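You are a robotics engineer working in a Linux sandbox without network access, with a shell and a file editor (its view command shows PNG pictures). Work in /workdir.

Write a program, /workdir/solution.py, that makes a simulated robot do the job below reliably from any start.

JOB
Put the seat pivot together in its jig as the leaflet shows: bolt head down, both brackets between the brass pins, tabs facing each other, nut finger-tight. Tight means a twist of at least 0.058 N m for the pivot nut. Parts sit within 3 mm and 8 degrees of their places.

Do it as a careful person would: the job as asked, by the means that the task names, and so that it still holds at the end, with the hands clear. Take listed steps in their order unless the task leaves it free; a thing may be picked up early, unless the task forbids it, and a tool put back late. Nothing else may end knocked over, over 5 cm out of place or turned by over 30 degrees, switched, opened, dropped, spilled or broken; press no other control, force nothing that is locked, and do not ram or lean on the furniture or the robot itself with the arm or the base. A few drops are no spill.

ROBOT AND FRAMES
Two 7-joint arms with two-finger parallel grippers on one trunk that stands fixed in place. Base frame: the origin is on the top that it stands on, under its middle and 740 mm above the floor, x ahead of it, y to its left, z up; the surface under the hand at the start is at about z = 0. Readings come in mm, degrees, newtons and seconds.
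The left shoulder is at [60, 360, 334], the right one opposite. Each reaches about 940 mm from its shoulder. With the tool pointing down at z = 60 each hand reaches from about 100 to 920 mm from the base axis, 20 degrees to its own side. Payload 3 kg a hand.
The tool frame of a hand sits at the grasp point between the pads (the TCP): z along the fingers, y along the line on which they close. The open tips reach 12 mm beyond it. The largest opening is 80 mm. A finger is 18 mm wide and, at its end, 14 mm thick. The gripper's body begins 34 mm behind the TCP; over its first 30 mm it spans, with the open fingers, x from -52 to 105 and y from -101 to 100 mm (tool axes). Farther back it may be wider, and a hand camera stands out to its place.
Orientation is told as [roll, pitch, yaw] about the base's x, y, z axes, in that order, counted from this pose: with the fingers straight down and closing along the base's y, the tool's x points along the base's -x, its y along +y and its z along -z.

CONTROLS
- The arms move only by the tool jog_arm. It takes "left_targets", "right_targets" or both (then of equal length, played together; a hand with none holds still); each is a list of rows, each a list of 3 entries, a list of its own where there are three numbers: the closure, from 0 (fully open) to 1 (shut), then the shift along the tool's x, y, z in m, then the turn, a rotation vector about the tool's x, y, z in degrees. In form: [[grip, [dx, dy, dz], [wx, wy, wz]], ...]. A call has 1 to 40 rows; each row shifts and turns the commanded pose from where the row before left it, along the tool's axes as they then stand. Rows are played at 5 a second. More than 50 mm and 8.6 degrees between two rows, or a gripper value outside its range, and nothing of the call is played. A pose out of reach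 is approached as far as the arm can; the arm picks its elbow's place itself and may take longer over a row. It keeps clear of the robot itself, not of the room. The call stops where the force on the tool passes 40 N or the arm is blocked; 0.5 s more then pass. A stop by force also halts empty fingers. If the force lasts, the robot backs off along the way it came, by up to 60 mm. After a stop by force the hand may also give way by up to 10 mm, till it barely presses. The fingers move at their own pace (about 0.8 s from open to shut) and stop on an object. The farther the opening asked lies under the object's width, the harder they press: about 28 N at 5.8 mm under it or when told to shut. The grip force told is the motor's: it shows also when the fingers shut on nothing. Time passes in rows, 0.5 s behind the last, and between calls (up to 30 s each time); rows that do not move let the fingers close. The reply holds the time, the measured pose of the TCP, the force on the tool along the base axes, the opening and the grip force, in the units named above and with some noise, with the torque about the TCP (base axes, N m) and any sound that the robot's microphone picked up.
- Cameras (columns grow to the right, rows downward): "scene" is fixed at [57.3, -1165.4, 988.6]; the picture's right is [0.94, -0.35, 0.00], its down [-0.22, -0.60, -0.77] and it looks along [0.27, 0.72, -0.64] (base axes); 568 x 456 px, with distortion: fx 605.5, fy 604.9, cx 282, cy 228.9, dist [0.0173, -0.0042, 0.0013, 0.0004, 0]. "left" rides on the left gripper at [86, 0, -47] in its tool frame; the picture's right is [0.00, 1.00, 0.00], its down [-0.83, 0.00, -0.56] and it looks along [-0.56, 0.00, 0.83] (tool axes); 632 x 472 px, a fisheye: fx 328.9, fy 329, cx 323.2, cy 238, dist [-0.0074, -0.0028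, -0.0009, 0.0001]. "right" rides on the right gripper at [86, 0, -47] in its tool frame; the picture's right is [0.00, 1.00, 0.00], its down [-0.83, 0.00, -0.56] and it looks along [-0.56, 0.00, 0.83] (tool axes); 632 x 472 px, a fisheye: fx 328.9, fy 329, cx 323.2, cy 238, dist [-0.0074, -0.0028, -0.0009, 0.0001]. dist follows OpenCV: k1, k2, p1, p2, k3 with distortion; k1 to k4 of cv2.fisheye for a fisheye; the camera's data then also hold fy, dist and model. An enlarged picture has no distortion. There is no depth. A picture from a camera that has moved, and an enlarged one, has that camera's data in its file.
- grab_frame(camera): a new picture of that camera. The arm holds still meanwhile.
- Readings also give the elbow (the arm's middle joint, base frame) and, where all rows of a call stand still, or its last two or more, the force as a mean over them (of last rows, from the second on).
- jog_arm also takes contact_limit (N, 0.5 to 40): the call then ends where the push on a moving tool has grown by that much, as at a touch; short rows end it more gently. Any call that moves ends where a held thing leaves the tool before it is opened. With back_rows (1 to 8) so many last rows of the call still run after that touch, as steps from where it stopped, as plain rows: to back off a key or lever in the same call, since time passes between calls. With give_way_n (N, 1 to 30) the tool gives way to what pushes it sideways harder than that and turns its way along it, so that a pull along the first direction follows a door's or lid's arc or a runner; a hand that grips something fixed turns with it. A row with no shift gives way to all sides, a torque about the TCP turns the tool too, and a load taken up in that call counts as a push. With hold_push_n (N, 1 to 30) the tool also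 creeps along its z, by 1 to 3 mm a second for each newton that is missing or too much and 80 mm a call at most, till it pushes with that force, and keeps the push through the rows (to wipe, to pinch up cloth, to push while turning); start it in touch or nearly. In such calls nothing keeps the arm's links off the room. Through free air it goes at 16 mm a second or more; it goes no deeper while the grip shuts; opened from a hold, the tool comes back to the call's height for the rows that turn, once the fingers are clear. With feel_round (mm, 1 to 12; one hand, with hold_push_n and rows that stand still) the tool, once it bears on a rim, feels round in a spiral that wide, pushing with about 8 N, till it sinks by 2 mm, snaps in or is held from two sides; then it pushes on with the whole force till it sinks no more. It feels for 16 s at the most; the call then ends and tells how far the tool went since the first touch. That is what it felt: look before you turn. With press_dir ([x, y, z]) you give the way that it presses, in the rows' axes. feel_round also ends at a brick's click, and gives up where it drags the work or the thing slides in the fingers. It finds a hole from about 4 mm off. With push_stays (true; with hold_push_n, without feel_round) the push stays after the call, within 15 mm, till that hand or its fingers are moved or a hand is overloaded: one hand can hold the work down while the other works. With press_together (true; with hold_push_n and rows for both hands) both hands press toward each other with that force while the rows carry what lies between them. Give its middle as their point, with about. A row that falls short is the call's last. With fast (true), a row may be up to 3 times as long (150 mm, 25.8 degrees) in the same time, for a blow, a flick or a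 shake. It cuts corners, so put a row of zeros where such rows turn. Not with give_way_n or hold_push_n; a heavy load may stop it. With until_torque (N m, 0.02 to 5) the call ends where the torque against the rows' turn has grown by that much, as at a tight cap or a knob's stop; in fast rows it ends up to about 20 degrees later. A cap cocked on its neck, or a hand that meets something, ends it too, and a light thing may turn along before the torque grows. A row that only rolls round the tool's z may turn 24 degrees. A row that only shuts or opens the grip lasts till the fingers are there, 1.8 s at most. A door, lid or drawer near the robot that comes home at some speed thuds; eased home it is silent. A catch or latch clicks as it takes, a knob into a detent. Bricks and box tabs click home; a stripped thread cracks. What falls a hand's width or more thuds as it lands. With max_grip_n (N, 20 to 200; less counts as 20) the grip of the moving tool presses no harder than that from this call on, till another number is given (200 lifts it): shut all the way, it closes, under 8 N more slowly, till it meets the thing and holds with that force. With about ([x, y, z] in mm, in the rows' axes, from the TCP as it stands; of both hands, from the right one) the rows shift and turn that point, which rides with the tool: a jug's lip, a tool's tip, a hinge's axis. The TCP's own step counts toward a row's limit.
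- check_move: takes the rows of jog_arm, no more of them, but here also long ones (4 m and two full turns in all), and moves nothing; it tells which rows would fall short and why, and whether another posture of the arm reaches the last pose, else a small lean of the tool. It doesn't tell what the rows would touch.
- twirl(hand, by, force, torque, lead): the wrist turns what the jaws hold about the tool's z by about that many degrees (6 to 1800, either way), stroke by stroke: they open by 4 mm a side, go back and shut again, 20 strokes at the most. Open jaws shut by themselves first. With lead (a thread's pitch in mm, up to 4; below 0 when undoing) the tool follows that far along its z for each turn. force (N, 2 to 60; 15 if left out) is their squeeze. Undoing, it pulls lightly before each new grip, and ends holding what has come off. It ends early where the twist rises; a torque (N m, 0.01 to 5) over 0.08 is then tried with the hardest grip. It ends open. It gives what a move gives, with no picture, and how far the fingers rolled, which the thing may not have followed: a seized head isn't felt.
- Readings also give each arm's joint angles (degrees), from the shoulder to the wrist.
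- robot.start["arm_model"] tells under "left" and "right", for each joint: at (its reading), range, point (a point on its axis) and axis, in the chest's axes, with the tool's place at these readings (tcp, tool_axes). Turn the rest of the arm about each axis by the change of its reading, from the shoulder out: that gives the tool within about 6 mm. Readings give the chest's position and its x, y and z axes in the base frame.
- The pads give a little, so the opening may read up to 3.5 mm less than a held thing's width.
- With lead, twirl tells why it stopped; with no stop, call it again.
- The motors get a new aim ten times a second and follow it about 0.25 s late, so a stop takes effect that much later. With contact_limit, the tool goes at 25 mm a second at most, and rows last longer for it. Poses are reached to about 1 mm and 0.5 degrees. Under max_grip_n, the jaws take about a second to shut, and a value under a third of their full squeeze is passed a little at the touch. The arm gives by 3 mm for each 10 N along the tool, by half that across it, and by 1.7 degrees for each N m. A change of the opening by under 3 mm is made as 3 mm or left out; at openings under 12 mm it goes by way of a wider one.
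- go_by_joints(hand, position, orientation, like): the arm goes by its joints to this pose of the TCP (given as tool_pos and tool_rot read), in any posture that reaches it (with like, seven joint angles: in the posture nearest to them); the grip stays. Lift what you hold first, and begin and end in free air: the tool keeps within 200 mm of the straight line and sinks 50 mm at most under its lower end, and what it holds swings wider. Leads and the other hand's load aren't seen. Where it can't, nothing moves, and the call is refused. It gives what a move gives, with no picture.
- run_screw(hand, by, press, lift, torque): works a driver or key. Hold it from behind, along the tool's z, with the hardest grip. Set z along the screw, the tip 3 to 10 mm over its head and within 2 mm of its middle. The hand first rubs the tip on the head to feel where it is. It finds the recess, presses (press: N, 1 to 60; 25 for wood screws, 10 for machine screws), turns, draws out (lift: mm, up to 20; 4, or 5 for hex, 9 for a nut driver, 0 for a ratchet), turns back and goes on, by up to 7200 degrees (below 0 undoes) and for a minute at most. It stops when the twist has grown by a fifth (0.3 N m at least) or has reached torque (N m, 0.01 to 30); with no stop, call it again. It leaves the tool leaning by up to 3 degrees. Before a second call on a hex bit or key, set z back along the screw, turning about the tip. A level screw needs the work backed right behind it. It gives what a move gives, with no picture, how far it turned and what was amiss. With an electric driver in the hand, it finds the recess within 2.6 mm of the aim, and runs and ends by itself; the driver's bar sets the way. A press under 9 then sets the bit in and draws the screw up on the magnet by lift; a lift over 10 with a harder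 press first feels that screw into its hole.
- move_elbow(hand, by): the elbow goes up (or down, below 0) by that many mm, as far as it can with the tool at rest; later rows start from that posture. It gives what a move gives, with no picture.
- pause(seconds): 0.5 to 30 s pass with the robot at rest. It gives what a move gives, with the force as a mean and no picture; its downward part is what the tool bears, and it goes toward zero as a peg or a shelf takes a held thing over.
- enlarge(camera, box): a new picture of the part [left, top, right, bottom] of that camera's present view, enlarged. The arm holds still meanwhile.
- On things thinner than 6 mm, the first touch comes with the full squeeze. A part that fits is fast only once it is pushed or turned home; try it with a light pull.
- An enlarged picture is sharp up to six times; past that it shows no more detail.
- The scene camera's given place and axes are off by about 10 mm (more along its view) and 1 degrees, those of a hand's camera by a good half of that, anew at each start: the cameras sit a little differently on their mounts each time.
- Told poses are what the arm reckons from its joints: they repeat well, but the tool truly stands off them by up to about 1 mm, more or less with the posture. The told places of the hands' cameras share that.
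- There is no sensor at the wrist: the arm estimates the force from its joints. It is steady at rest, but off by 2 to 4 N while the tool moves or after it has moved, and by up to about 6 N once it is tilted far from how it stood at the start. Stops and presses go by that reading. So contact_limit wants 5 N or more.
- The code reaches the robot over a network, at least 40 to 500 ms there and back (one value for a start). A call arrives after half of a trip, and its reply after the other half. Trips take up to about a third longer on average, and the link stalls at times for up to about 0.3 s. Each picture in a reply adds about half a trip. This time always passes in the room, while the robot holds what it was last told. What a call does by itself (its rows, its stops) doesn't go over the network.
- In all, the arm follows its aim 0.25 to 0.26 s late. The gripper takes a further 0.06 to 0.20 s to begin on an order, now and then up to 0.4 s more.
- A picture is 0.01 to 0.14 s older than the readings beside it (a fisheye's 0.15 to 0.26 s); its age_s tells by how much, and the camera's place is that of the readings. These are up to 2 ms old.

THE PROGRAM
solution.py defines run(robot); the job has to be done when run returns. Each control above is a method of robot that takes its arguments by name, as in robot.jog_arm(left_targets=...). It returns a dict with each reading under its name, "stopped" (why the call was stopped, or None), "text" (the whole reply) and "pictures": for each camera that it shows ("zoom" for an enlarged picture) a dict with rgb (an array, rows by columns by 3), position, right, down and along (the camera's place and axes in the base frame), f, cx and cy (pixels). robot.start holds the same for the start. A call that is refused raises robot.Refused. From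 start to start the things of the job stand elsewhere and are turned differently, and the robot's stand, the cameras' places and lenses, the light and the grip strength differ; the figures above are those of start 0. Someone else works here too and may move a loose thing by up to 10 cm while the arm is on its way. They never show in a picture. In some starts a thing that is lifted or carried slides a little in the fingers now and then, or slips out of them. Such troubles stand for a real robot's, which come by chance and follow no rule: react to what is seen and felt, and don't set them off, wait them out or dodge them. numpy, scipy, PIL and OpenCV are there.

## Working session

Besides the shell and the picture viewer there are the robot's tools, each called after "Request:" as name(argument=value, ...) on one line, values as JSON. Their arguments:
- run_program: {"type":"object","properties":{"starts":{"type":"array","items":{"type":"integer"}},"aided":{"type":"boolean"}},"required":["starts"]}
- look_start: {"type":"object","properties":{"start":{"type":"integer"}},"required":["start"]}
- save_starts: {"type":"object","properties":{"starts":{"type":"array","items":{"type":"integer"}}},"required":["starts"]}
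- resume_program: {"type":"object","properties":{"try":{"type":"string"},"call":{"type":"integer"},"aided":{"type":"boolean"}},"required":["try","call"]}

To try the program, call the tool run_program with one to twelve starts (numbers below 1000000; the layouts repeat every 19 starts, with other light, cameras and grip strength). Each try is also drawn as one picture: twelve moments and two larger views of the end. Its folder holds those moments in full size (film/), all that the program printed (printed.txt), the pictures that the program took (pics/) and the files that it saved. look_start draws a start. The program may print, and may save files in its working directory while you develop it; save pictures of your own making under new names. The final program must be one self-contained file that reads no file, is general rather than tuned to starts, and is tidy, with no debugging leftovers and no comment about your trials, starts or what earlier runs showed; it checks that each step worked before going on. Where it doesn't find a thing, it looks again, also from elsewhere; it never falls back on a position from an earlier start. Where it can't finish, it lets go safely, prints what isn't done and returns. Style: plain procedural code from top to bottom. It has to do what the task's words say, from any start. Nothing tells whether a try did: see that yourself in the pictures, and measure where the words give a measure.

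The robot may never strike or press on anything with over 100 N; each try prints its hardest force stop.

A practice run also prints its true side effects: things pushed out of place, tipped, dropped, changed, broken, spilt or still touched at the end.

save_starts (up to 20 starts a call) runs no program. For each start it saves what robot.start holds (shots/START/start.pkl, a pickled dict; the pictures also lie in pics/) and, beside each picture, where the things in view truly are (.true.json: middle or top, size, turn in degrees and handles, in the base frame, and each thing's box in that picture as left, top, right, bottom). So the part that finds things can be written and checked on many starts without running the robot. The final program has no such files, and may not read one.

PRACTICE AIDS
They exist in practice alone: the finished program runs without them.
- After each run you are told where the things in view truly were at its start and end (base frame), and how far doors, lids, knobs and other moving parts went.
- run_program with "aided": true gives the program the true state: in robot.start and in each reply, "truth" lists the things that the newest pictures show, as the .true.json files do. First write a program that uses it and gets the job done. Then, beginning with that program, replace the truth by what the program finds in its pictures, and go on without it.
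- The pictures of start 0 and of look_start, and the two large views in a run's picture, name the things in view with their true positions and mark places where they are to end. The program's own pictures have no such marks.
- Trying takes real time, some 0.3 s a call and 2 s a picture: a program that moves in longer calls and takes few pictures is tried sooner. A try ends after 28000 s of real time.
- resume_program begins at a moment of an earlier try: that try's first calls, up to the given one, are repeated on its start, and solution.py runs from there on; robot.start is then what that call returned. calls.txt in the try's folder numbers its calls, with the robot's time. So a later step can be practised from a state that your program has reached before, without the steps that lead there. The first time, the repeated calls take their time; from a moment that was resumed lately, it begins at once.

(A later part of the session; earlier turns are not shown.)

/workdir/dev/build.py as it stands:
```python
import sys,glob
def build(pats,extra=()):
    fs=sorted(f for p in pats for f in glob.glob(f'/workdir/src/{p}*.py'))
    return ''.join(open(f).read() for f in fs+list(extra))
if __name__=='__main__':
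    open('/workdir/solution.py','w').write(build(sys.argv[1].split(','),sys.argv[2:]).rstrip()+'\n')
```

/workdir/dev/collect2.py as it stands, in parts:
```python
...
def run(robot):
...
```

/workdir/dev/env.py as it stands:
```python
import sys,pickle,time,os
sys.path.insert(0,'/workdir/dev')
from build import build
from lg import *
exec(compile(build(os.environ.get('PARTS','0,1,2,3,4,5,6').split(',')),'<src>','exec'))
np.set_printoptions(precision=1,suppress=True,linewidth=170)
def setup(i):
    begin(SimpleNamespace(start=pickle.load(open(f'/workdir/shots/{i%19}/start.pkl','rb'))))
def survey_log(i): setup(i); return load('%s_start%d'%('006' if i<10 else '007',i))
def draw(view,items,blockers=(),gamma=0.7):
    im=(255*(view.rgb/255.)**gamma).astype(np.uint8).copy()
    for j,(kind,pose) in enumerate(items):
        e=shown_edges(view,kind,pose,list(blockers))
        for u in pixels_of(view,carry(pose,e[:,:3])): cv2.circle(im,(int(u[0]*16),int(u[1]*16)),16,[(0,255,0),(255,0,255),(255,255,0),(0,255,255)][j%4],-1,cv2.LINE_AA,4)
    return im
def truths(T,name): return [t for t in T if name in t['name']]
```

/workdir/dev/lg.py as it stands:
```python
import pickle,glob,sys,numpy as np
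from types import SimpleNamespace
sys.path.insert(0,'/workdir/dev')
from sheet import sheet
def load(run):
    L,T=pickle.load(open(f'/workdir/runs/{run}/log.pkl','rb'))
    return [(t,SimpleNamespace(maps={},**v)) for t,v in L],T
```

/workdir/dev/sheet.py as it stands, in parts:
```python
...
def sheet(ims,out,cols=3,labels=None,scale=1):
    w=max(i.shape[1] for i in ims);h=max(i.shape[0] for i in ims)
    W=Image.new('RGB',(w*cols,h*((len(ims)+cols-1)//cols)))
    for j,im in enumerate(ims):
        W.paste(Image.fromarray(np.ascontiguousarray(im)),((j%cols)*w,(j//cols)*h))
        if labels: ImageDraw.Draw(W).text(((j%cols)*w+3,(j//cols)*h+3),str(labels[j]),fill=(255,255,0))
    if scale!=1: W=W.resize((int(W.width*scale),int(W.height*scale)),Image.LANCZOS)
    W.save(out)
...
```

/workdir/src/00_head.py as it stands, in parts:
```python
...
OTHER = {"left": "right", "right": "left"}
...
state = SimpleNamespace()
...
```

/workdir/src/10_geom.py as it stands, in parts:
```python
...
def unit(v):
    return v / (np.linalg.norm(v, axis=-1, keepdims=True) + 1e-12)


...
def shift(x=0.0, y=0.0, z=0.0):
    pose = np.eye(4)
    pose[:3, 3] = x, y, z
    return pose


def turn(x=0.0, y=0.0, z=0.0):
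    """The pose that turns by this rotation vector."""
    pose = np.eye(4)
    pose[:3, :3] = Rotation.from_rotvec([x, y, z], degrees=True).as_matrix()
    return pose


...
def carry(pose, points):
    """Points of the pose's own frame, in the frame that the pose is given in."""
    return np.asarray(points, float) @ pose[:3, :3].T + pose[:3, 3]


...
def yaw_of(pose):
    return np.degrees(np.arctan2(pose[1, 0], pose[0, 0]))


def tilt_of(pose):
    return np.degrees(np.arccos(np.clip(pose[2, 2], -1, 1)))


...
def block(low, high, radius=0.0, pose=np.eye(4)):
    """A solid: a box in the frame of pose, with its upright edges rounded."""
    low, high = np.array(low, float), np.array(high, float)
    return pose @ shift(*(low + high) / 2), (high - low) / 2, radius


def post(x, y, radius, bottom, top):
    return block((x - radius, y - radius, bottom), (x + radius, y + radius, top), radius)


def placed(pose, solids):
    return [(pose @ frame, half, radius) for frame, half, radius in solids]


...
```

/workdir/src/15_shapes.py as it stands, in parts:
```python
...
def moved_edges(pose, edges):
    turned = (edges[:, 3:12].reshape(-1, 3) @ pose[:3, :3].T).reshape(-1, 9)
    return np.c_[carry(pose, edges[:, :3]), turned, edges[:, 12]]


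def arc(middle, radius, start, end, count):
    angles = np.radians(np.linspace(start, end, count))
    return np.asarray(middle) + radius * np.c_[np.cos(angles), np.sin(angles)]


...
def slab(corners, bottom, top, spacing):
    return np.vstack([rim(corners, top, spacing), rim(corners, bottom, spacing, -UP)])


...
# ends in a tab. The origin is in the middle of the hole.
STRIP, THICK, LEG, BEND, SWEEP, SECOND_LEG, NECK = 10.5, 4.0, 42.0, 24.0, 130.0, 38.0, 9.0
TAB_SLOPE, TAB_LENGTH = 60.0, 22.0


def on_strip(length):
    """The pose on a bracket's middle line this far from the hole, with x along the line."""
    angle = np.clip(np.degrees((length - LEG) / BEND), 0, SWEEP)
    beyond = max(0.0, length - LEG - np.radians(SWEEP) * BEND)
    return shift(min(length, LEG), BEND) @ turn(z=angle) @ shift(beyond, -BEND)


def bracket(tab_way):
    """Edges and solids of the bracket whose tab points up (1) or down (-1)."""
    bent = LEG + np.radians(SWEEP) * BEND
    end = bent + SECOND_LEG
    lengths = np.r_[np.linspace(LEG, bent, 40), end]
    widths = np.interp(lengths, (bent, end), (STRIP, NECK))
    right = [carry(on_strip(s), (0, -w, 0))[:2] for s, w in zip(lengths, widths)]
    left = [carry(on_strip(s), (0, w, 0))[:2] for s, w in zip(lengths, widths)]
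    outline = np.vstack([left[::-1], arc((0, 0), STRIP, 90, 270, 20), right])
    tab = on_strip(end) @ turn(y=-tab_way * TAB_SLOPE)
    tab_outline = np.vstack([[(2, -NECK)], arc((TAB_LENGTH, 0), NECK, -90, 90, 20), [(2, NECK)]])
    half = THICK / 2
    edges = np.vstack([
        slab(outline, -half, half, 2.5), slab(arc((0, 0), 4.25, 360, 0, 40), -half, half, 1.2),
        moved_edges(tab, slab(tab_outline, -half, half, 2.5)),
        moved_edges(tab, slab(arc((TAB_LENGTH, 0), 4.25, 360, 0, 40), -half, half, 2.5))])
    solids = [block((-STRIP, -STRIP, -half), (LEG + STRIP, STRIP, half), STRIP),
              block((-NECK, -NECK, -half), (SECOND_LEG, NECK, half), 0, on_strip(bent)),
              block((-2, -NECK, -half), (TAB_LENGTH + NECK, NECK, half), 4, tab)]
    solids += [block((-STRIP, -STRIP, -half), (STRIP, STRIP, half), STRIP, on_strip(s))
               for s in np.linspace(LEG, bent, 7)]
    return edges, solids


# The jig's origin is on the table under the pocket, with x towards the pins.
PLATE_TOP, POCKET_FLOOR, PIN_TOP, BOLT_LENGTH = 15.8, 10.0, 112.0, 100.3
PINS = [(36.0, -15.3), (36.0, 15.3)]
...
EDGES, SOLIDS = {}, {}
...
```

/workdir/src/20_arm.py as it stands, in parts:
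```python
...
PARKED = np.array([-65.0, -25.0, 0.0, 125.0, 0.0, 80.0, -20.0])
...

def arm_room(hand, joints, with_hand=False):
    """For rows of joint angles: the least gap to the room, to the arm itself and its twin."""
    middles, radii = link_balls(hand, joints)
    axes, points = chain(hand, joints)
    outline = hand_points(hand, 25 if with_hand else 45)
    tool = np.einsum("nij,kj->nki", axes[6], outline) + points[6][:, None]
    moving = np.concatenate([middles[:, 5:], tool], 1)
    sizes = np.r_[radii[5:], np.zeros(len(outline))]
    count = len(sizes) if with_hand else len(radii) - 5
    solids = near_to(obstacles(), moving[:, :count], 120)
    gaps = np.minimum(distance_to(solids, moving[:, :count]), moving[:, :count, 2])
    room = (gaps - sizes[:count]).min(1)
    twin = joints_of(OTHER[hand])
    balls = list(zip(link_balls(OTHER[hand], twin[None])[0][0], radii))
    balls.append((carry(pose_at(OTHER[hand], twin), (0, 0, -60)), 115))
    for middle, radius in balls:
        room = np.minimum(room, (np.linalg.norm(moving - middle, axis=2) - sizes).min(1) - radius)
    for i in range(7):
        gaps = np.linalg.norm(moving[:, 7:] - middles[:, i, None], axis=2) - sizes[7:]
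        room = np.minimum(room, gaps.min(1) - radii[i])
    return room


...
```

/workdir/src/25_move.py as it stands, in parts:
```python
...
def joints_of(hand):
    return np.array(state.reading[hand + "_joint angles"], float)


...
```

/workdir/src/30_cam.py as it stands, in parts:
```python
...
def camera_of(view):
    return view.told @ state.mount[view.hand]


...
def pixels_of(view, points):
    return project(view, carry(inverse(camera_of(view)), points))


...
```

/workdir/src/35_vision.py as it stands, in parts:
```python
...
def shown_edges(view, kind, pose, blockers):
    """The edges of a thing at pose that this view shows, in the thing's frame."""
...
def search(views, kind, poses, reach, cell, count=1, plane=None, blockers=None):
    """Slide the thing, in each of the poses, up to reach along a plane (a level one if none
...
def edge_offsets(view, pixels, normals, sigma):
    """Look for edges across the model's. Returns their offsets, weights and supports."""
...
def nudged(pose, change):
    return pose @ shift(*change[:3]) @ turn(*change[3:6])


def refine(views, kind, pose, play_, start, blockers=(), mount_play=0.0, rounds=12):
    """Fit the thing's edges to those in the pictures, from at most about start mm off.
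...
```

Request:
run_program(starts=[3,13], aided=true)

```text
start 3: the program crashed; ended at 77 s after 43 calls; force stops 0; side effects: none; picture: runs/008_start3/film.png
truly, at the start (base frame, mm): pivot bolt middle [335.0, 134.0, 58.0], turned -87.0 degrees; lower hinge bracket middle [318.0, -361.0, 36.0], turned -105.0 degrees; leather pivot washer middle [289.0, 132.0, 18.0], turned -87.0 degrees; pivot spacer middle [312.0, -254.0, 6.0], turned 118.0 degrees; pivot tube middle [509.0, 130.0, 24.0], turned 135.0 degrees; pivot spacer middle [470.0, 135.0, 6.0], turned 179.0 degrees; leather pivot washer middle [292.0, 77.0, 18.0], turned -87.0 degrees; upper hinge bracket middle [283.0, -486.0, 31.0], turned -105.0 degrees; pivot nut middle [441.0, 12.0, 5.0], turned -9.0 degrees; leaflet middle [591.0, -241.0, 133.0], turned -95.0 degrees; hardware board middle [319.0, 58.0, 15.0], turned -87.0 degrees
truly, at the end (base frame, mm): pivot bolt middle [335.0, 134.0, 58.0], turned -87.0 degrees; lower hinge bracket middle [318.0, -361.0, 36.0], turned -105.0 degrees; leather pivot washer middle [289.0, 132.0, 18.0], turned -87.0 degrees; pivot spacer middle [312.0, -254.0, 6.0], turned 118.0 degrees; pivot tube middle [509.0, 130.0, 24.0], turned 135.0 degrees; pivot spacer middle [470.0, 135.0, 6.0], turned 179.0 degrees; leather pivot washer middle [292.0, 77.0, 18.0], turned -87.0 degrees; upper hinge bracket middle [283.0, -486.0, 31.0], turned -105.0 degrees; pivot nut middle [441.0, 12.0, 5.0], turned -9.0 degrees; leaflet middle [591.0, -241.0, 133.0], turned -95.0 degrees; hardware board middle [319.0, 58.0, 15.0], turned -87.0 degrees; bracket rest middle [290.0, -425.0, 21.0], turned -105.0 degrees
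left [-0.37  3.61  1.8 ] [-0.3   0.46  0.12] [ 369.94 -130.62    0.  ] -90.01300272969607 76.1 62.282891035079956
Leaving out a view of the jig: no place to look from
Leaving out a view of the jig: no place to look from
Leaving out a view of the jig: no place to look from
Leaving out a view of the jig: no place to look from
Leaving out a view of the jig: no place to look from
Traceback (most recent call last):
  File "solution.py", line 1076, in run
    for v in calibrate(h): keep(v,'cal')
             ~~~~~~~~~^^^
  File "solution.py", line 1044, in calibrate
    raise Setback("the jig could not be made out with the %s camera" % hand)
<run_path>.Setback: the jig could not be made out with the right camera

start 13: the program crashed; ended at 61 s after 45 calls; force stops 0; side effects: none; picture: runs/008_start13/film.png
truly, at the start (base frame, mm): pivot bolt middle [370.0, 229.0, 58.0], turned -94.0 degrees; lower hinge bracket middle [309.0, -346.0, 36.0], turned -64.0 degrees; leather pivot washer middle [324.0, 232.0, 18.0], turned -94.0 degrees; pivot spacer middle [307.0, -186.0, 6.0], turned -61.0 degrees; pivot tube middle [198.0, 19.0, 24.0], turned -60.0 degrees; pivot spacer middle [435.0, 66.0, 6.0], turned 148.0 degrees; leather pivot washer middle [320.0, 177.0, 18.0], turned -94.0 degrees; upper hinge bracket middle [393.0, -510.0, 7.0], turned 34.0 degrees; pivot nut middle [285.0, -35.0, 5.0], turned 11.0 degrees; leaflet middle [570.0, -182.0, 133.0], turned -87.0 degrees; hardware board middle [345.0, 156.0, 15.0], turned -94.0 degrees
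truly, at the end (base frame, mm): pivot bolt middle [370.0, 229.0, 58.0], turned -94.0 degrees; lower hinge bracket middle [309.0, -346.0, 36.0], turned -64.0 degrees; leather pivot washer middle [324.0, 232.0, 18.0], turned -94.0 degrees; pivot spacer middle [307.0, -186.0, 6.0], turned -61.0 degrees; pivot tube middle [198.0, 19.0, 24.0], turned -60.0 degrees; pivot spacer middle [435.0, 66.0, 6.0], turned 148.0 degrees; leather pivot washer middle [320.0, 177.0, 18.0], turned -94.0 degrees; upper hinge bracket middle [393.0, -510.0, 7.0], turned 34.0 degrees; pivot nut middle [285.0, -35.0, 5.0], turned 11.0 degrees; leaflet middle [570.0, -182.0, 133.0], turned -87.0 degrees; bracket rest middle [331.0, -412.0, 21.0], turned -64.0 degrees; hardware board middle [345.0, 156.0, 15.0], turned -94.0 degrees
left [ 4.29  1.68 13.13] [ 0.04 -0.12 -0.26] [ 369.48 -129.44    0.  ] -89.85912555073381 61.0 53.136343479156494
Leaving out a view of the jig: no place to look from
Leaving out a view of the jig: no place to look from
Leaving out a view of the jig: no place to look from
Leaving out a view of the jig: no place to look from
Leaving out a view of the jig: no place to look from
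Traceback (most recent call last):
  File "solution.py", line 1076, in run
    for v in calibrate(h): keep(v,'cal')
             ~~~~~~~~~^^^
  File "solution.py", line 1044, in calibrate
    raise Setback("the jig could not be made out with the %s camera" % hand)
<run_path>.Setback: the jig could not be made out with the right camera
```

```bash
cd /workdir; python3 - <<'E'
s=open('src/20_arm.py').read()
s=s.replace('''def arm_room(hand, joints, with_hand=False):
    """For rows of joint angles: the least gap to the room, to the arm itself and its twin."""''','''def arm_room(hand, joints, with_hand=False):
    """For rows of joint angles: the least gap to the room, to the arm itself and its twin.

    Without the hand it is a plan's check, in which the twin counts as parked.
    """''')
s=s.replace("twin = joints_of(OTHER[hand])","twin = joints_of(OTHER[hand]) if with_hand else PARKED")
open('src/20_arm.py','w').write(s)
E
python3 dev/build.py 0,1,2,3,4 dev/collect2.py
```

```text
(no output)
```

Request:
run_program(starts=[3,13], aided=true)

```text
start 3: the program ran to its end; ended at 321 s after 186 calls; force stops 0; side effects: none; picture: runs/009_start3/film.png
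truly, at the start (base frame, mm): pivot bolt middle [335.0, 134.0, 58.0], turned -87.0 degrees; lower hinge bracket middle [318.0, -361.0, 36.0], turned -105.0 degrees; leather pivot washer middle [289.0, 132.0, 18.0], turned -87.0 degrees; pivot spacer middle [312.0, -254.0, 6.0], turned 118.0 degrees; pivot tube middle [509.0, 130.0, 24.0], turned 135.0 degrees; pivot spacer middle [470.0, 135.0, 6.0], turned 179.0 degrees; leather pivot washer middle [292.0, 77.0, 18.0], turned -87.0 degrees; upper hinge bracket middle [283.0, -486.0, 31.0], turned -105.0 degrees; pivot nut middle [441.0, 12.0, 5.0], turned -9.0 degrees; leaflet middle [591.0, -241.0, 133.0], turned -95.0 degrees; hardware board middle [319.0, 58.0, 15.0], turned -87.0 degrees
truly, at the end (base frame, mm): pivot bolt middle [335.0, 134.0, 58.0], turned -87.0 degrees; lower hinge bracket middle [318.0, -361.0, 36.0], turned -105.0 degrees; leather pivot washer middle [289.0, 132.0, 18.0], turned -87.0 degrees; pivot spacer middle [312.0, -254.0, 6.0], turned 118.0 degrees; pivot tube middle [509.0, 130.0, 24.0], turned 135.0 degrees; pivot spacer middle [470.0, 135.0, 6.0], turned 179.0 degrees; leather pivot washer middle [292.0, 77.0, 18.0], turned -87.0 degrees; upper hinge bracket middle [283.0, -486.0, 31.0], turned -105.0 degrees; pivot nut middle [441.0, 12.0, 5.0], turned -9.0 degrees; hardware board middle [319.0, 58.0, 15.0], turned -87.0 degrees; leaflet middle [591.0, -241.0, 133.0], turned -95.0 degrees
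left [-0.35  3.64  1.73] [-0.28  0.46  0.14] [ 369.89 -130.64    0.  ] -90.03525178477588 74.7 58.4786913394928
right [ 2.62  5.38 -3.88] [-0.65  0.03 -0.02] [ 370.18 -129.52    0.  ] -90.14572461496726 104.2 81.78469133377075
320.1 218.28643012046814

start 13: the program ran to its end; ended at 252 s after 179 calls; force stops 0; side effects: none; picture: runs/009_start13/film.png
truly, at the start (base frame, mm): pivot bolt middle [370.0, 229.0, 58.0], turned -94.0 degrees; lower hinge bracket middle [309.0, -346.0, 36.0], turned -64.0 degrees; leather pivot washer middle [324.0, 232.0, 18.0], turned -94.0 degrees; pivot spacer middle [307.0, -186.0, 6.0], turned -61.0 degrees; pivot tube middle [198.0, 19.0, 24.0], turned -60.0 degrees; pivot spacer middle [435.0, 66.0, 6.0], turned 148.0 degrees; leather pivot washer middle [320.0, 177.0, 18.0], turned -94.0 degrees; upper hinge bracket middle [393.0, -510.0, 7.0], turned 34.0 degrees; pivot nut middle [285.0, -35.0, 5.0], turned 11.0 degrees; leaflet middle [570.0, -182.0, 133.0], turned -87.0 degrees; hardware board middle [345.0, 156.0, 15.0], turned -94.0 degrees
truly, at the end (base frame, mm): pivot bolt middle [370.0, 229.0, 58.0], turned -94.0 degrees; lower hinge bracket middle [309.0, -346.0, 36.0], turned -64.0 degrees; leather pivot washer middle [324.0, 232.0, 18.0], turned -94.0 degrees; pivot spacer middle [307.0, -186.0, 6.0], turned -61.0 degrees; pivot tube middle [198.0, 19.0, 24.0], turned -60.0 degrees; pivot spacer middle [435.0, 66.0, 6.0], turned 148.0 degrees; leather pivot washer middle [320.0, 177.0, 18.0], turned -94.0 degrees; upper hinge bracket middle [393.0, -510.0, 7.0], turned 34.0 degrees; pivot nut middle [285.0, -35.0, 5.0], turned 11.0 degrees; hardware board middle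 [345.0, 156.0, 15.0], turned -94.0 degrees; leaflet middle [570.0, -182.0, 133.0], turned -87.0 degrees
left [ 4.13  1.92 13.09] [ 0.07 -0.06 -0.35] [ 369.49 -129.38    0.  ] -89.75512086491389 62.5 53.33278942108154
right [-4.72  4.64  7.49] [ 0.16 -0.42 -0.24] [ 370.64 -129.64    0.  ] -90.0039213324321 87.1 73.43664383888245
Trying another view: go_by_joints was refused: it found no way there; nothing moved
Trying another view: go_by_joints was refused: it found no way there; nothing moved
251.8 184.1553258895874
```

```bash
cd /workdir/dev; cat >> env.py <<'E'
def cal_log(run):
    setup(int(run.split('start')[1])); L,T=load(run); m,th=pickle.load(open(f'/workdir/runs/{run}/state.pkl','rb'))
    state.mount=m; state.things=[SimpleNamespace(kind=k,pose=p) for k,p in th if k in SOLIDS]; return L,T
def bright(v,g=0.7): return (255*(v.rgb/255.)**g).astype(np.uint8)
E
python3 -c "
from env import *
L,T=cal_log('009_start3'); print([t for t,v in L])
sheet([bright(v) for t,v in L if t in('lower','upper')][1:9]+[bright(v) for t,v in L if t=='rest'][:1],'../v/a.png',3,scale=0.8)"
```

```text
['cal', 'cal', 'cal', 'cal', 'cal', 'cal', 'cal', 'cal', 'cal', 'cal', 'lower', 'lower', 'lower', 'lower', 'lower', 'upper', 'upper', 'upper', 'upper', 'upper', 'rest', 'rest', 'rest', 'nut', 'nut', 'nut', 'bolt', 'bolt', 'bolt', 'bolt', 'bolt', 'board', 'board', 'board']
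```

View /workdir/v/a.png

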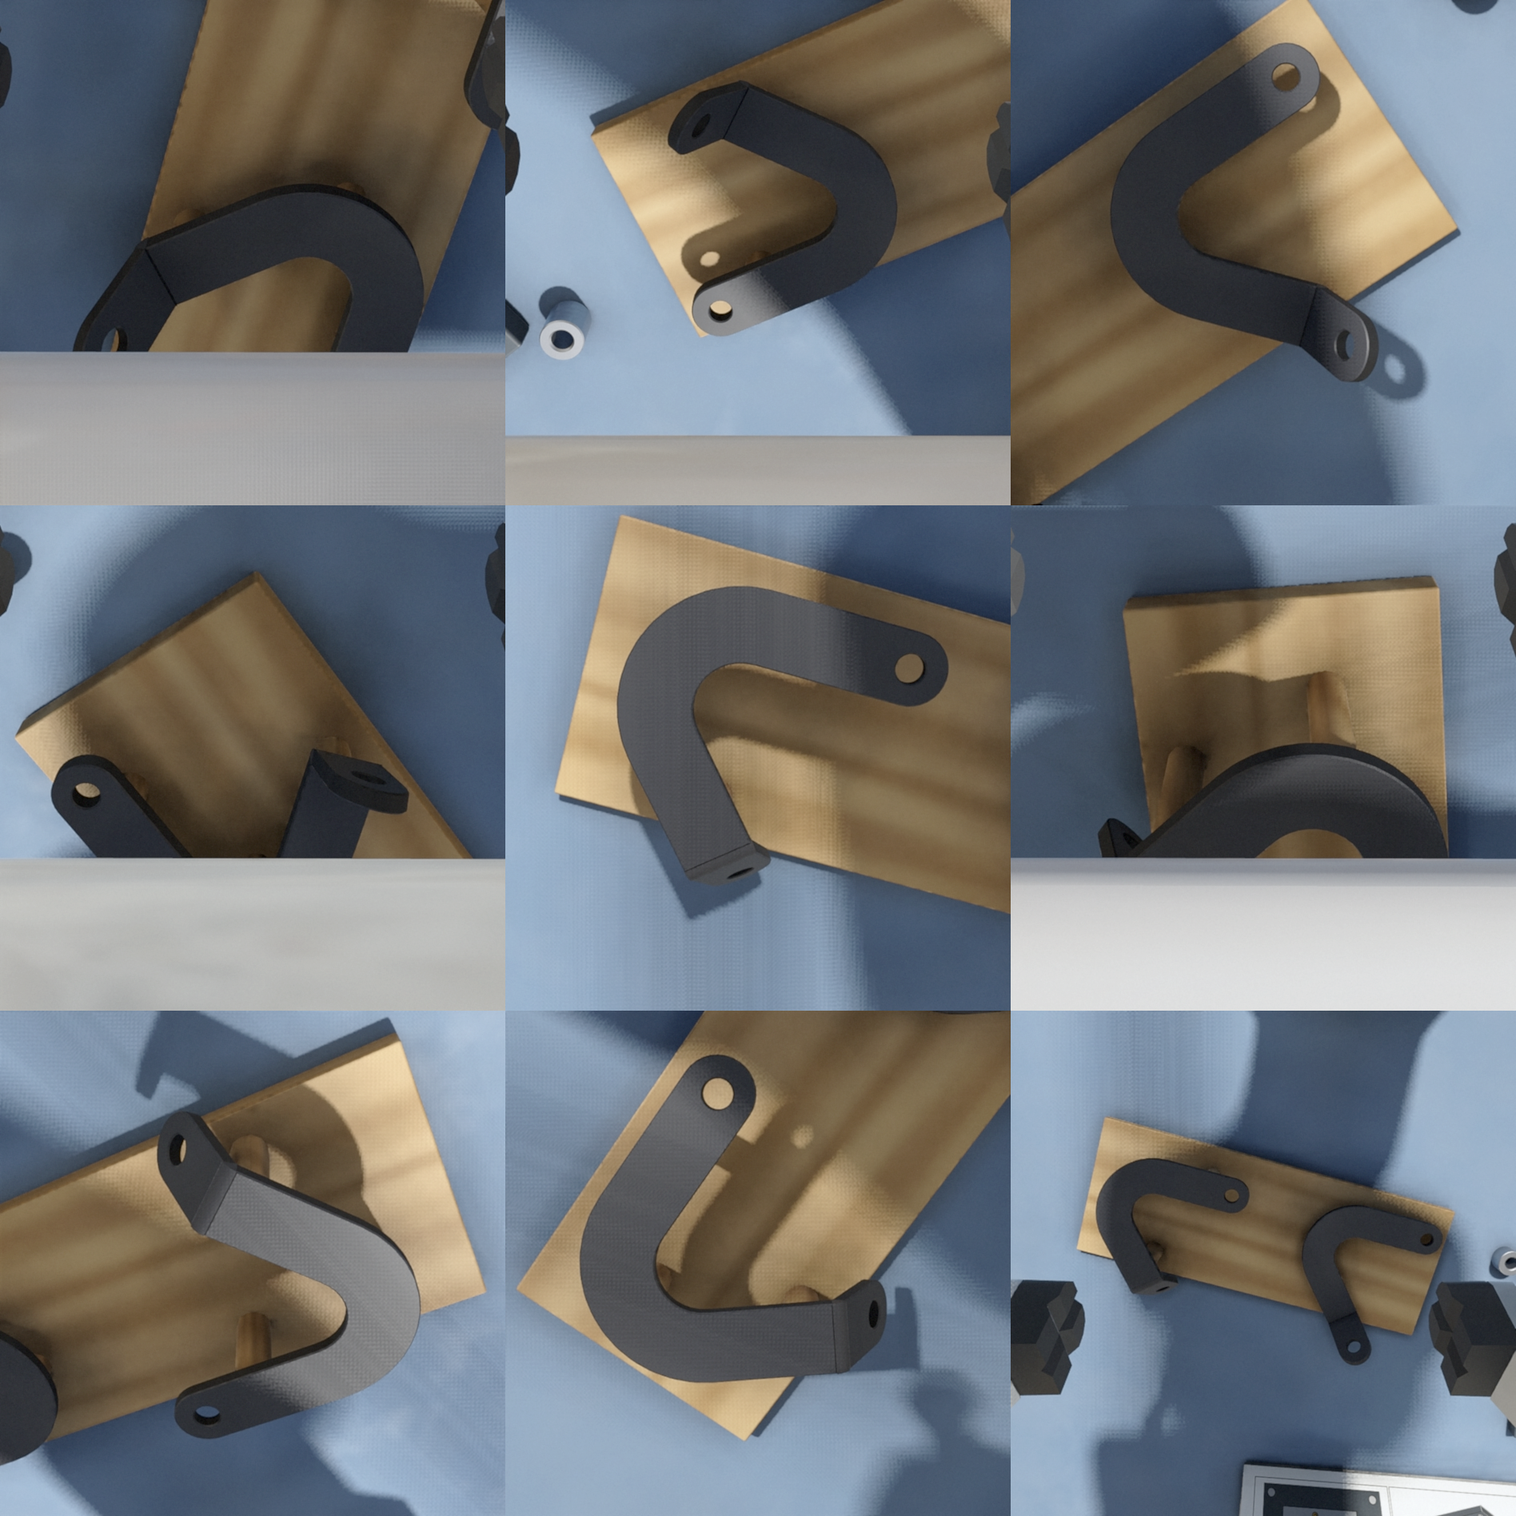

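```bash
cd /workdir/dev; python3 -c "
from env import *
L,T=cal_log('009_start3'); A=[v for t,v in L if t in('lower','upper')]
L2,T=cal_log('009_start13'); B=[v for t,v in L2 if t in('lower','upper')]
sheet([bright(v,.5) for v in [A[0],A[9]]+B[:1]+B[2:4]+B[5:9]],'../v/a.png',3,scale=0.7)"
```

```text
(no output)
```

View /workdir/v/a.png

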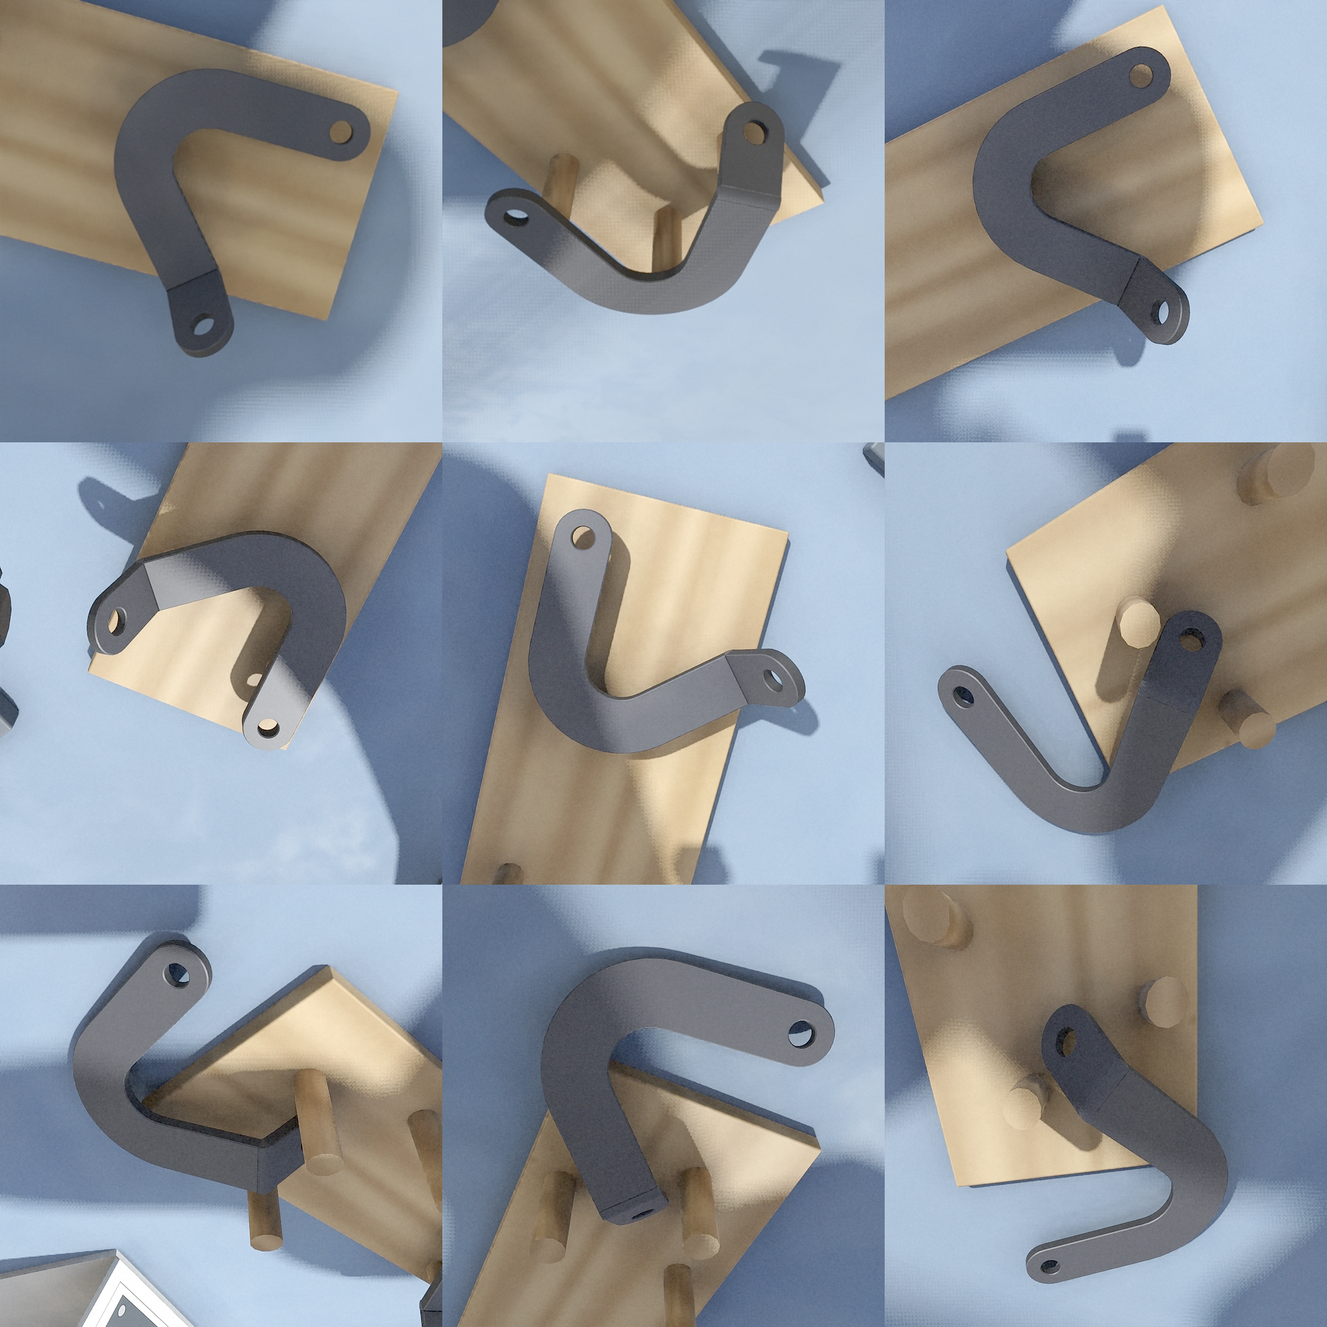

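```bash
cd /workdir/dev; cat > fit1.py <<'E'
import env
from env import *
def fit(cases,make,P,prior,sigs,show=True):
    """cases: list of dict(views,mount,kind,pose,play); make(params,kind)->edges,solids"""
    names=list(P); x=np.array([P[n] for n in names],float); x0=x.copy(); pr=np.array([prior.get(n,0) for n in names],float); fr=np.flatnonzero(pr)
    for sig in sigs:
        nv=sum(len(c['views']) for c in cases); N=len(x)+6*len(cases)+2*nv
        A=np.zeros((N,N)); b=np.zeros(N); A[range(len(x)),range(len(x))]=np.where(pr>0,1/np.maximum(pr,1e-9)**2,1e12); b[fr]=(x0-x)[fr]/pr[fr]**2; vi=0; sup=[]
        for ci,c in enumerate(cases):
            o=len(x)+6*ci; pl=np.array(c['play'],float); A[range(o,o+6),range(o,o+6)]+=1/np.maximum(pl,1e-6)**2
            state.mount=c['mount']; E,S=make(dict(zip(names,x)),c['kind']); env.EDGES['_']=np.c_[E,np.arange(len(E))]; env.SOLIDS['_']=S
            dE=[]
            for i in fr:
                y=x.copy(); y[i]+=1e-4; E2=make(dict(zip(names,y)),c['kind'])[0]
                dE.append((E2[:,:3]-E[:,:3])/1e-4 if E2.shape==E.shape else 0*E[:,:3])
            for v in c['views']:
                w0=len(x)+6*len(cases)+2*vi; vi+=1; wb=c.setdefault('wob',{}).setdefault(id(v),np.zeros(2)); A[w0,w0]+=25;A[w0+1,w0+1]+=25; b[w0:w0+2]-=25*wb
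                e=shown_edges(v,'_',c['pose'],c.get('block',[])); ix=e[:,13].astype(int)
                if len(e)<5: continue
                px=lambda p,pose=c['pose']:pixels_of(v,carry(pose,p)); sc=v.focal[0]/np.linalg.norm(camera_of(v)[:3,3]-carry(c['pose'],e[:,:3].mean(0)))
                u=px(e[:,:3]); t=(px(e[:,:3]+.01*e[:,3:6])-u)/.01/sc; n=unit(t)[:,::-1]*(-1,1); s=max(1,sig*sc)
                mu,w,q=edge_offsets(v,u+sc*wb,n,s); w=w*np.minimum(1,(t**2).sum(1)*4)/s**2; J=np.zeros((len(e),N)); sup.append(round(float(q.mean()),2))
                for i,d in zip(fr,dE): J[:,i]=((px(e[:,:3]+1e-3*d[ix])-u)*n).sum(1)/1e-3
                for i in range(6): J[:,o+i]=((px(e[:,:3],nudged(c['pose'],np.eye(6)[i]*1e-3))-u)*n).sum(1)/1e-3
                J[:,w0:w0+2]=sc*n
                A+=J.T@(J*w[:,None]); b+=J.T@(w*mu)
        d=np.linalg.solve(A,b); x+=d[:len(x)]; vi=0
        for ci,c in enumerate(cases):
            c['pose']=nudged(c['pose'],d[len(x)+6*ci:len(x)+6*ci+6])
            for v in c['views']: w0=len(x)+6*len(cases)+2*vi; vi+=1; c['wob'][id(v)]+=d[w0:w0+2]
    sd=np.sqrt(np.diag(np.linalg.inv(A)))
    if show: print(' '.join('%s=%.2f(%.2f)'%(n,a,s) for n,a,s,p in zip(names,x,sd,pr) if p)); print(sup)
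    return dict(zip(names,x))
def drawn(c,make,P,ids=None,g=.6):
    state.mount=c['mount']; env.EDGES['_'],env.SOLIDS['_']=make(P,c['kind'])
    return [draw(v,[('_',c['pose'])],gamma=g) for k,v in enumerate(c['views']) if ids is None or k in ids]
E
cat > m_br2.py <<'E'
from fit1 import *
def make(p,kind):
    way=1 if 'lower' in kind else -1; half=p['th']/2
    def on(s):
        a=np.clip(np.degrees((s-p['leg'])/p['R']),0,p['sw']); b=max(0,s-p['leg']-np.radians(p['sw'])*p['R'])
        return shift(min(s,p['leg']),p['R'])@turn(z=a)@shift(b,-p['R'])
    bent=p['leg']+np.radians(p['sw'])*p['R']; end=bent+p['l2']; ls=np.r_[np.linspace(p['leg'],bent,40),end]
    ws=np.interp(ls,(p['leg'],(p['leg']+bent)/2,bent,end),(p['w1'],p['wm'],p['w2'],p['w3']))
    R=[carry(on(s),(0,-w,0))[:2] for s,w in zip(ls,ws)]; Lf=[carry(on(s),(0,w,0))[:2] for s,w in zip(ls,ws)]
    out=np.vstack([Lf[::-1],arc((0,0),p['w0'],90,270,20),R]); tab=on(end)@shift(z=p['tz']*way)@turn(y=-way*p['ts'])
    to=np.vstack([[(3,-p['wt0'])],arc((p['tl'],0),p['wt'],-90,90,20),[(3,p['wt0'])]]); h2=p['th2']/2
    E=np.vstack([slab(out,-half,half,2),slab(arc((0,0),p['hr'],360,0,40),-half,half,1.2),moved_edges(tab,slab(to,-h2,h2,1.5)),moved_edges(tab,slab(arc((p['thl'],0),p['thr'],360,0,40),-h2,h2,1.2))])
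    S=[block((-10,-10,-half),(p['leg']+10,10,half),10),block((-9,-9,-half),(p['l2'],9,half),0,on(bent)),block((-2,-p['wt'],-half),(p['tl']+p['wt'],p['wt'],half),p['wt'],tab)]
    S+=[block((-10,-10,-half),(10,10,half),10,on(s)) for s in np.linspace(p['leg'],bent,7)]
    return E,S
P=dict(th=4,th2=4,leg=42,R=24,sw=130,l2=38,w0=10.5,w1=10.5,wm=10.5,w2=10.5,w3=9,wt0=9,wt=9,tz=0,ts=60,tl=22,thl=22,hr=4.25,thr=4.25)
prior=dict(th=1,th2=1,leg=3,R=3,sw=3,l2=5,w0=1,w1=1,wm=1,w2=1,w3=1,wt0=1,wt=1,ts=10,tl=5,thl=5,hr=.5,thr=.5)
if __name__=='__main__':
  cases=[]
  for run in('009_start3','009_start13'):
    L,T=cal_log(run)
    for n in('lower','upper'):
        V=[v for t,v in L if t==n]; t=truths(T,n)[0]; kind=n+' bracket'
        if t['tilt']>3: continue
        base=shift(*t['centre'][:2],22 if n=='lower' else 44)@turn(z=t['yaw'])@shift(-33,-37)
        s,p=search(V[:1],kind,[base@turn(z=a) for a in range(-6,7,2)],25,1)[0]
        s,p=refine(V,kind,p,(3,3,3,2,2,3),2); print(s,p[:3,3],yaw_of(p),tilt_of(p))
        cases.append(dict(views=V,mount=state.mount,kind=kind,pose=p,play=(3,3,3,2,2,2)))
  P=fit(cases,make,P,prior,[3,3,3,2,2,2,1.5,1.5,1,1,1,.7,.7,.5,.5,.3,.3,.2,.2,.15,.15,.13,.13])
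  for c in cases: print(c['pose'][:3,3],yaw_of(c['pose']),tilt_of(c['pose']))
  sheet(drawn(cases[0],make,P,(2,3))+drawn(cases[1],make,P,(2,4)),'../v/a.png',2)
E
python3 m_br2.py
```

```text
0.5291268229484558 [ 290.6 -318.5   22.1] -105.15631325854574 0.7243685473545881
0.6034195423126221 [ 255.9 -444.2   43.5] -105.48028805423077 0.7559851987607447
0.5583388209342957 [ 261.3 -332.5   22.1] -63.485606267603295 0.5714060315100333
th=3.75(0.03) th2=4.04(0.03) leg=41.95(0.05) R=24.14(0.03) sw=129.97(0.05) l2=37.26(0.06) w0=10.46(0.02) w1=10.49(0.02) wm=10.56(0.02) w2=10.50(0.02) w3=10.49(0.02) wt0=10.42(0.03) wt=10.38(0.03) ts=59.90(0.11) tl=22.42(0.07) thl=21.96(0.07) hr=4.20(0.02) thr=4.31(0.03)
[0.77, 0.83, 0.8, 0.78, 0.75, 0.78, 0.8, 0.76, 0.83, 0.84, 0.82, 0.82, 0.73, 0.79, 0.73]
[ 290.5 -318.3   21.8] -105.49666833816615 0.1010131089733613
[ 255.8 -444.1   43.4] -105.57370595427925 0.3395157789369701
[ 261.3 -332.4   22.1] -63.500570281668686 0.12359862007986291
```

View /workdir/v/a.png

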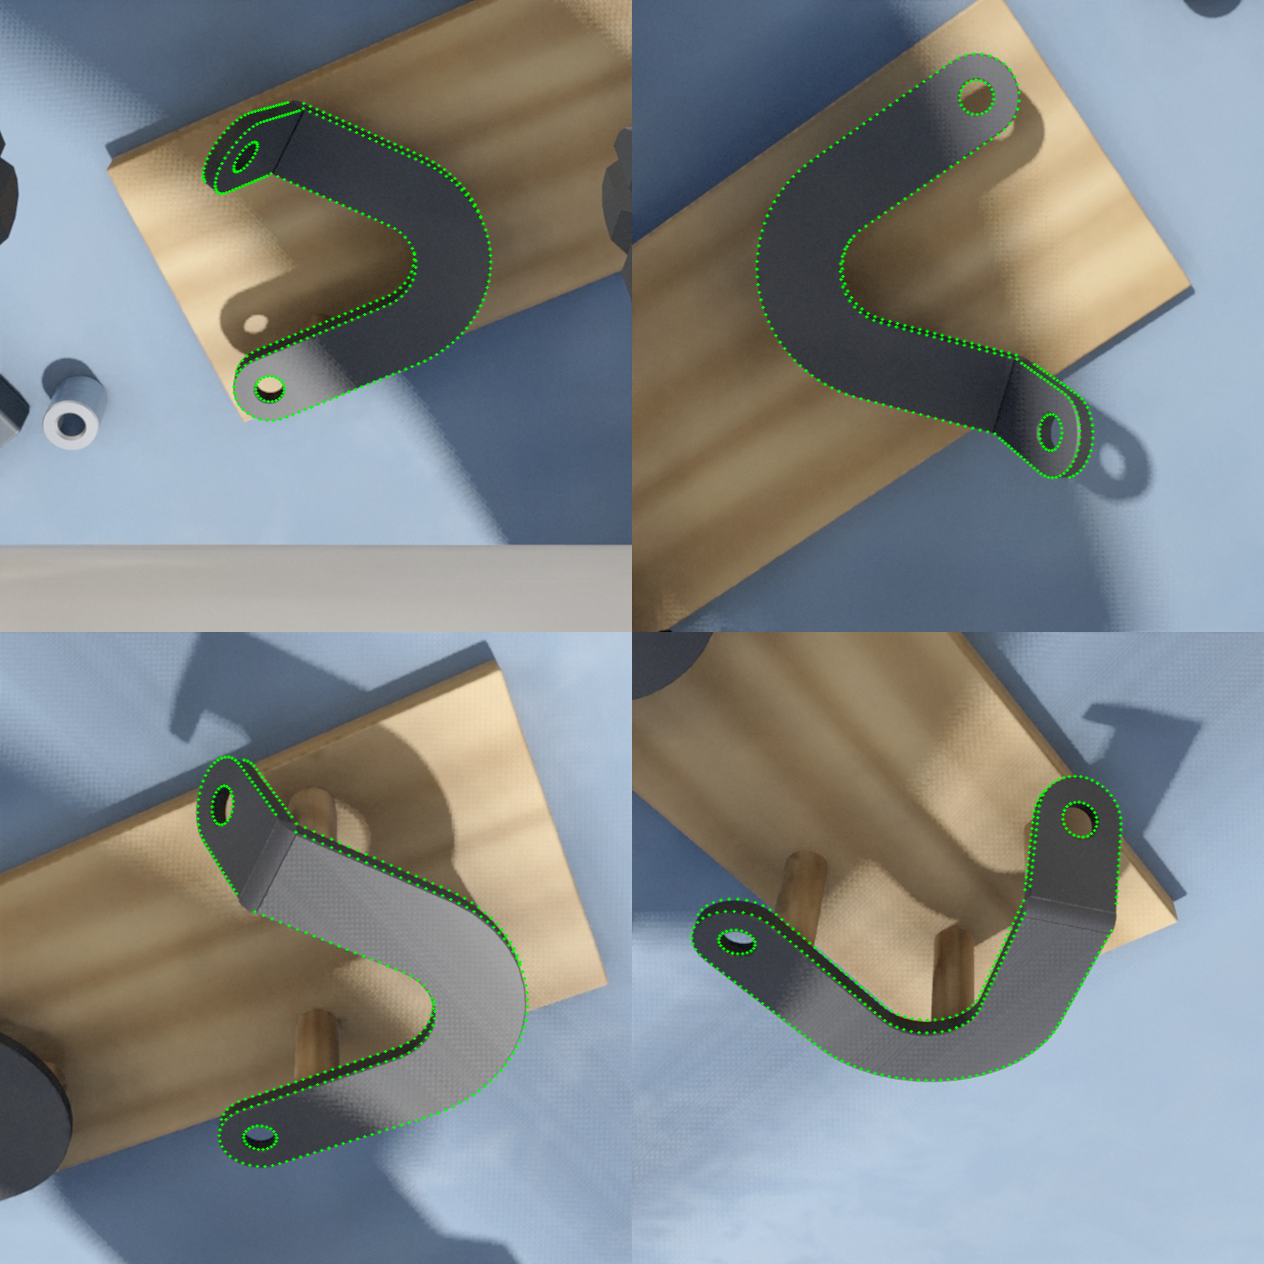

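```bash
cd /workdir; python3 - <<'E'
s=open('src/15_shapes.py').read()
s=s.replace('''STRIP, THICK, LEG, BEND, SWEEP, SECOND_LEG, NECK = 10.5, 4.0, 42.0, 24.0, 130.0, 38.0, 9.0
TAB_SLOPE, TAB_LENGTH = 60.0, 22.0''','''STRIP, THICK, LEG, BEND, SWEEP, SECOND_LEG = 10.5, 3.9, 42.0, 24.1, 130.0, 37.3
TAB_SLOPE, TAB_LENGTH = 60.0, 22.2
BEND_END = LEG + np.radians(SWEEP) * BEND''')
a=s.index('def on_strip'); b=s.index("# The jig's origin")
s=s[:a]+'''def on_strip(length):
    """The pose on a bracket's middle line this far from the hole, with x along the line."""
    angle = np.clip(np.degrees((length - LEG) / BEND), 0, SWEEP)
    return shift(min(length, LEG), BEND) @ turn(z=angle) @ shift(max(0, length - BEND_END), -BEND)


def tab_frame(tab_way):
    """The pose at the root of a tab that points up (1) or down (-1), with x along the tab."""
    return on_strip(BEND_END + SECOND_LEG) @ turn(y=-tab_way * TAB_SLOPE)


def bracket(tab_way):
    """Edges and solids of a bracket."""
    line = [on_strip(s) for s in np.r_[np.linspace(LEG, BEND_END, 40), BEND_END + SECOND_LEG]]
    outline = np.vstack([[carry(pose, (0, STRIP, 0))[:2] for pose in line[::-1]],
                         arc((0, 0), STRIP, 90, 270, 20),
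                         [carry(pose, (0, -STRIP, 0))[:2] for pose in line]])
    tab_outline = np.vstack([[(2, -STRIP)], arc((TAB_LENGTH, 0), STRIP, -90, 90, 20), [(2, STRIP)]])
    tab, half = tab_frame(tab_way), THICK / 2
    edges = np.vstack([
        slab(outline, -half, half, 2.5), slab(arc((0, 0), 4.22, 360, 0, 40), -half, half, 1.2),
        moved_edges(tab, slab(tab_outline, -half, half, 2.5)),
        moved_edges(tab, slab(arc((TAB_LENGTH, 0), 4.25, 360, 0, 40), -half, half, 2.5))])
    solids = [block((-STRIP, -STRIP, -half), (LEG + STRIP, STRIP, half), STRIP),
              block((0, -STRIP, -half), (SECOND_LEG, STRIP, half), 0, on_strip(BEND_END)),
              block((0, -STRIP, -half), (TAB_LENGTH, STRIP, half), 0, tab)]
    solids += placed(tab, [post(TAB_LENGTH, 0, STRIP, -half, half)])
    solids += [block((-STRIP, -STRIP, -half), (STRIP, STRIP, half), STRIP, on_strip(s))
               for s in np.linspace(LEG, BEND_END, 7)[1:]]
    return edges, solids


'''+s[b:]
open('src/15_shapes.py','w').write(s)
E
cd dev; python3 -c "
from env import *
L,T=cal_log('009_start13'); g=lambda n:[bright(v) for t,v in L if t==n]
sheet(g('rest')[:3]+g('board')[:2]+g('nut')[:1]+g('bolt')[:2]+g('bolt')[3:4],'../v/a.png',3,scale=0.75)"
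```

```text
(no output)
```

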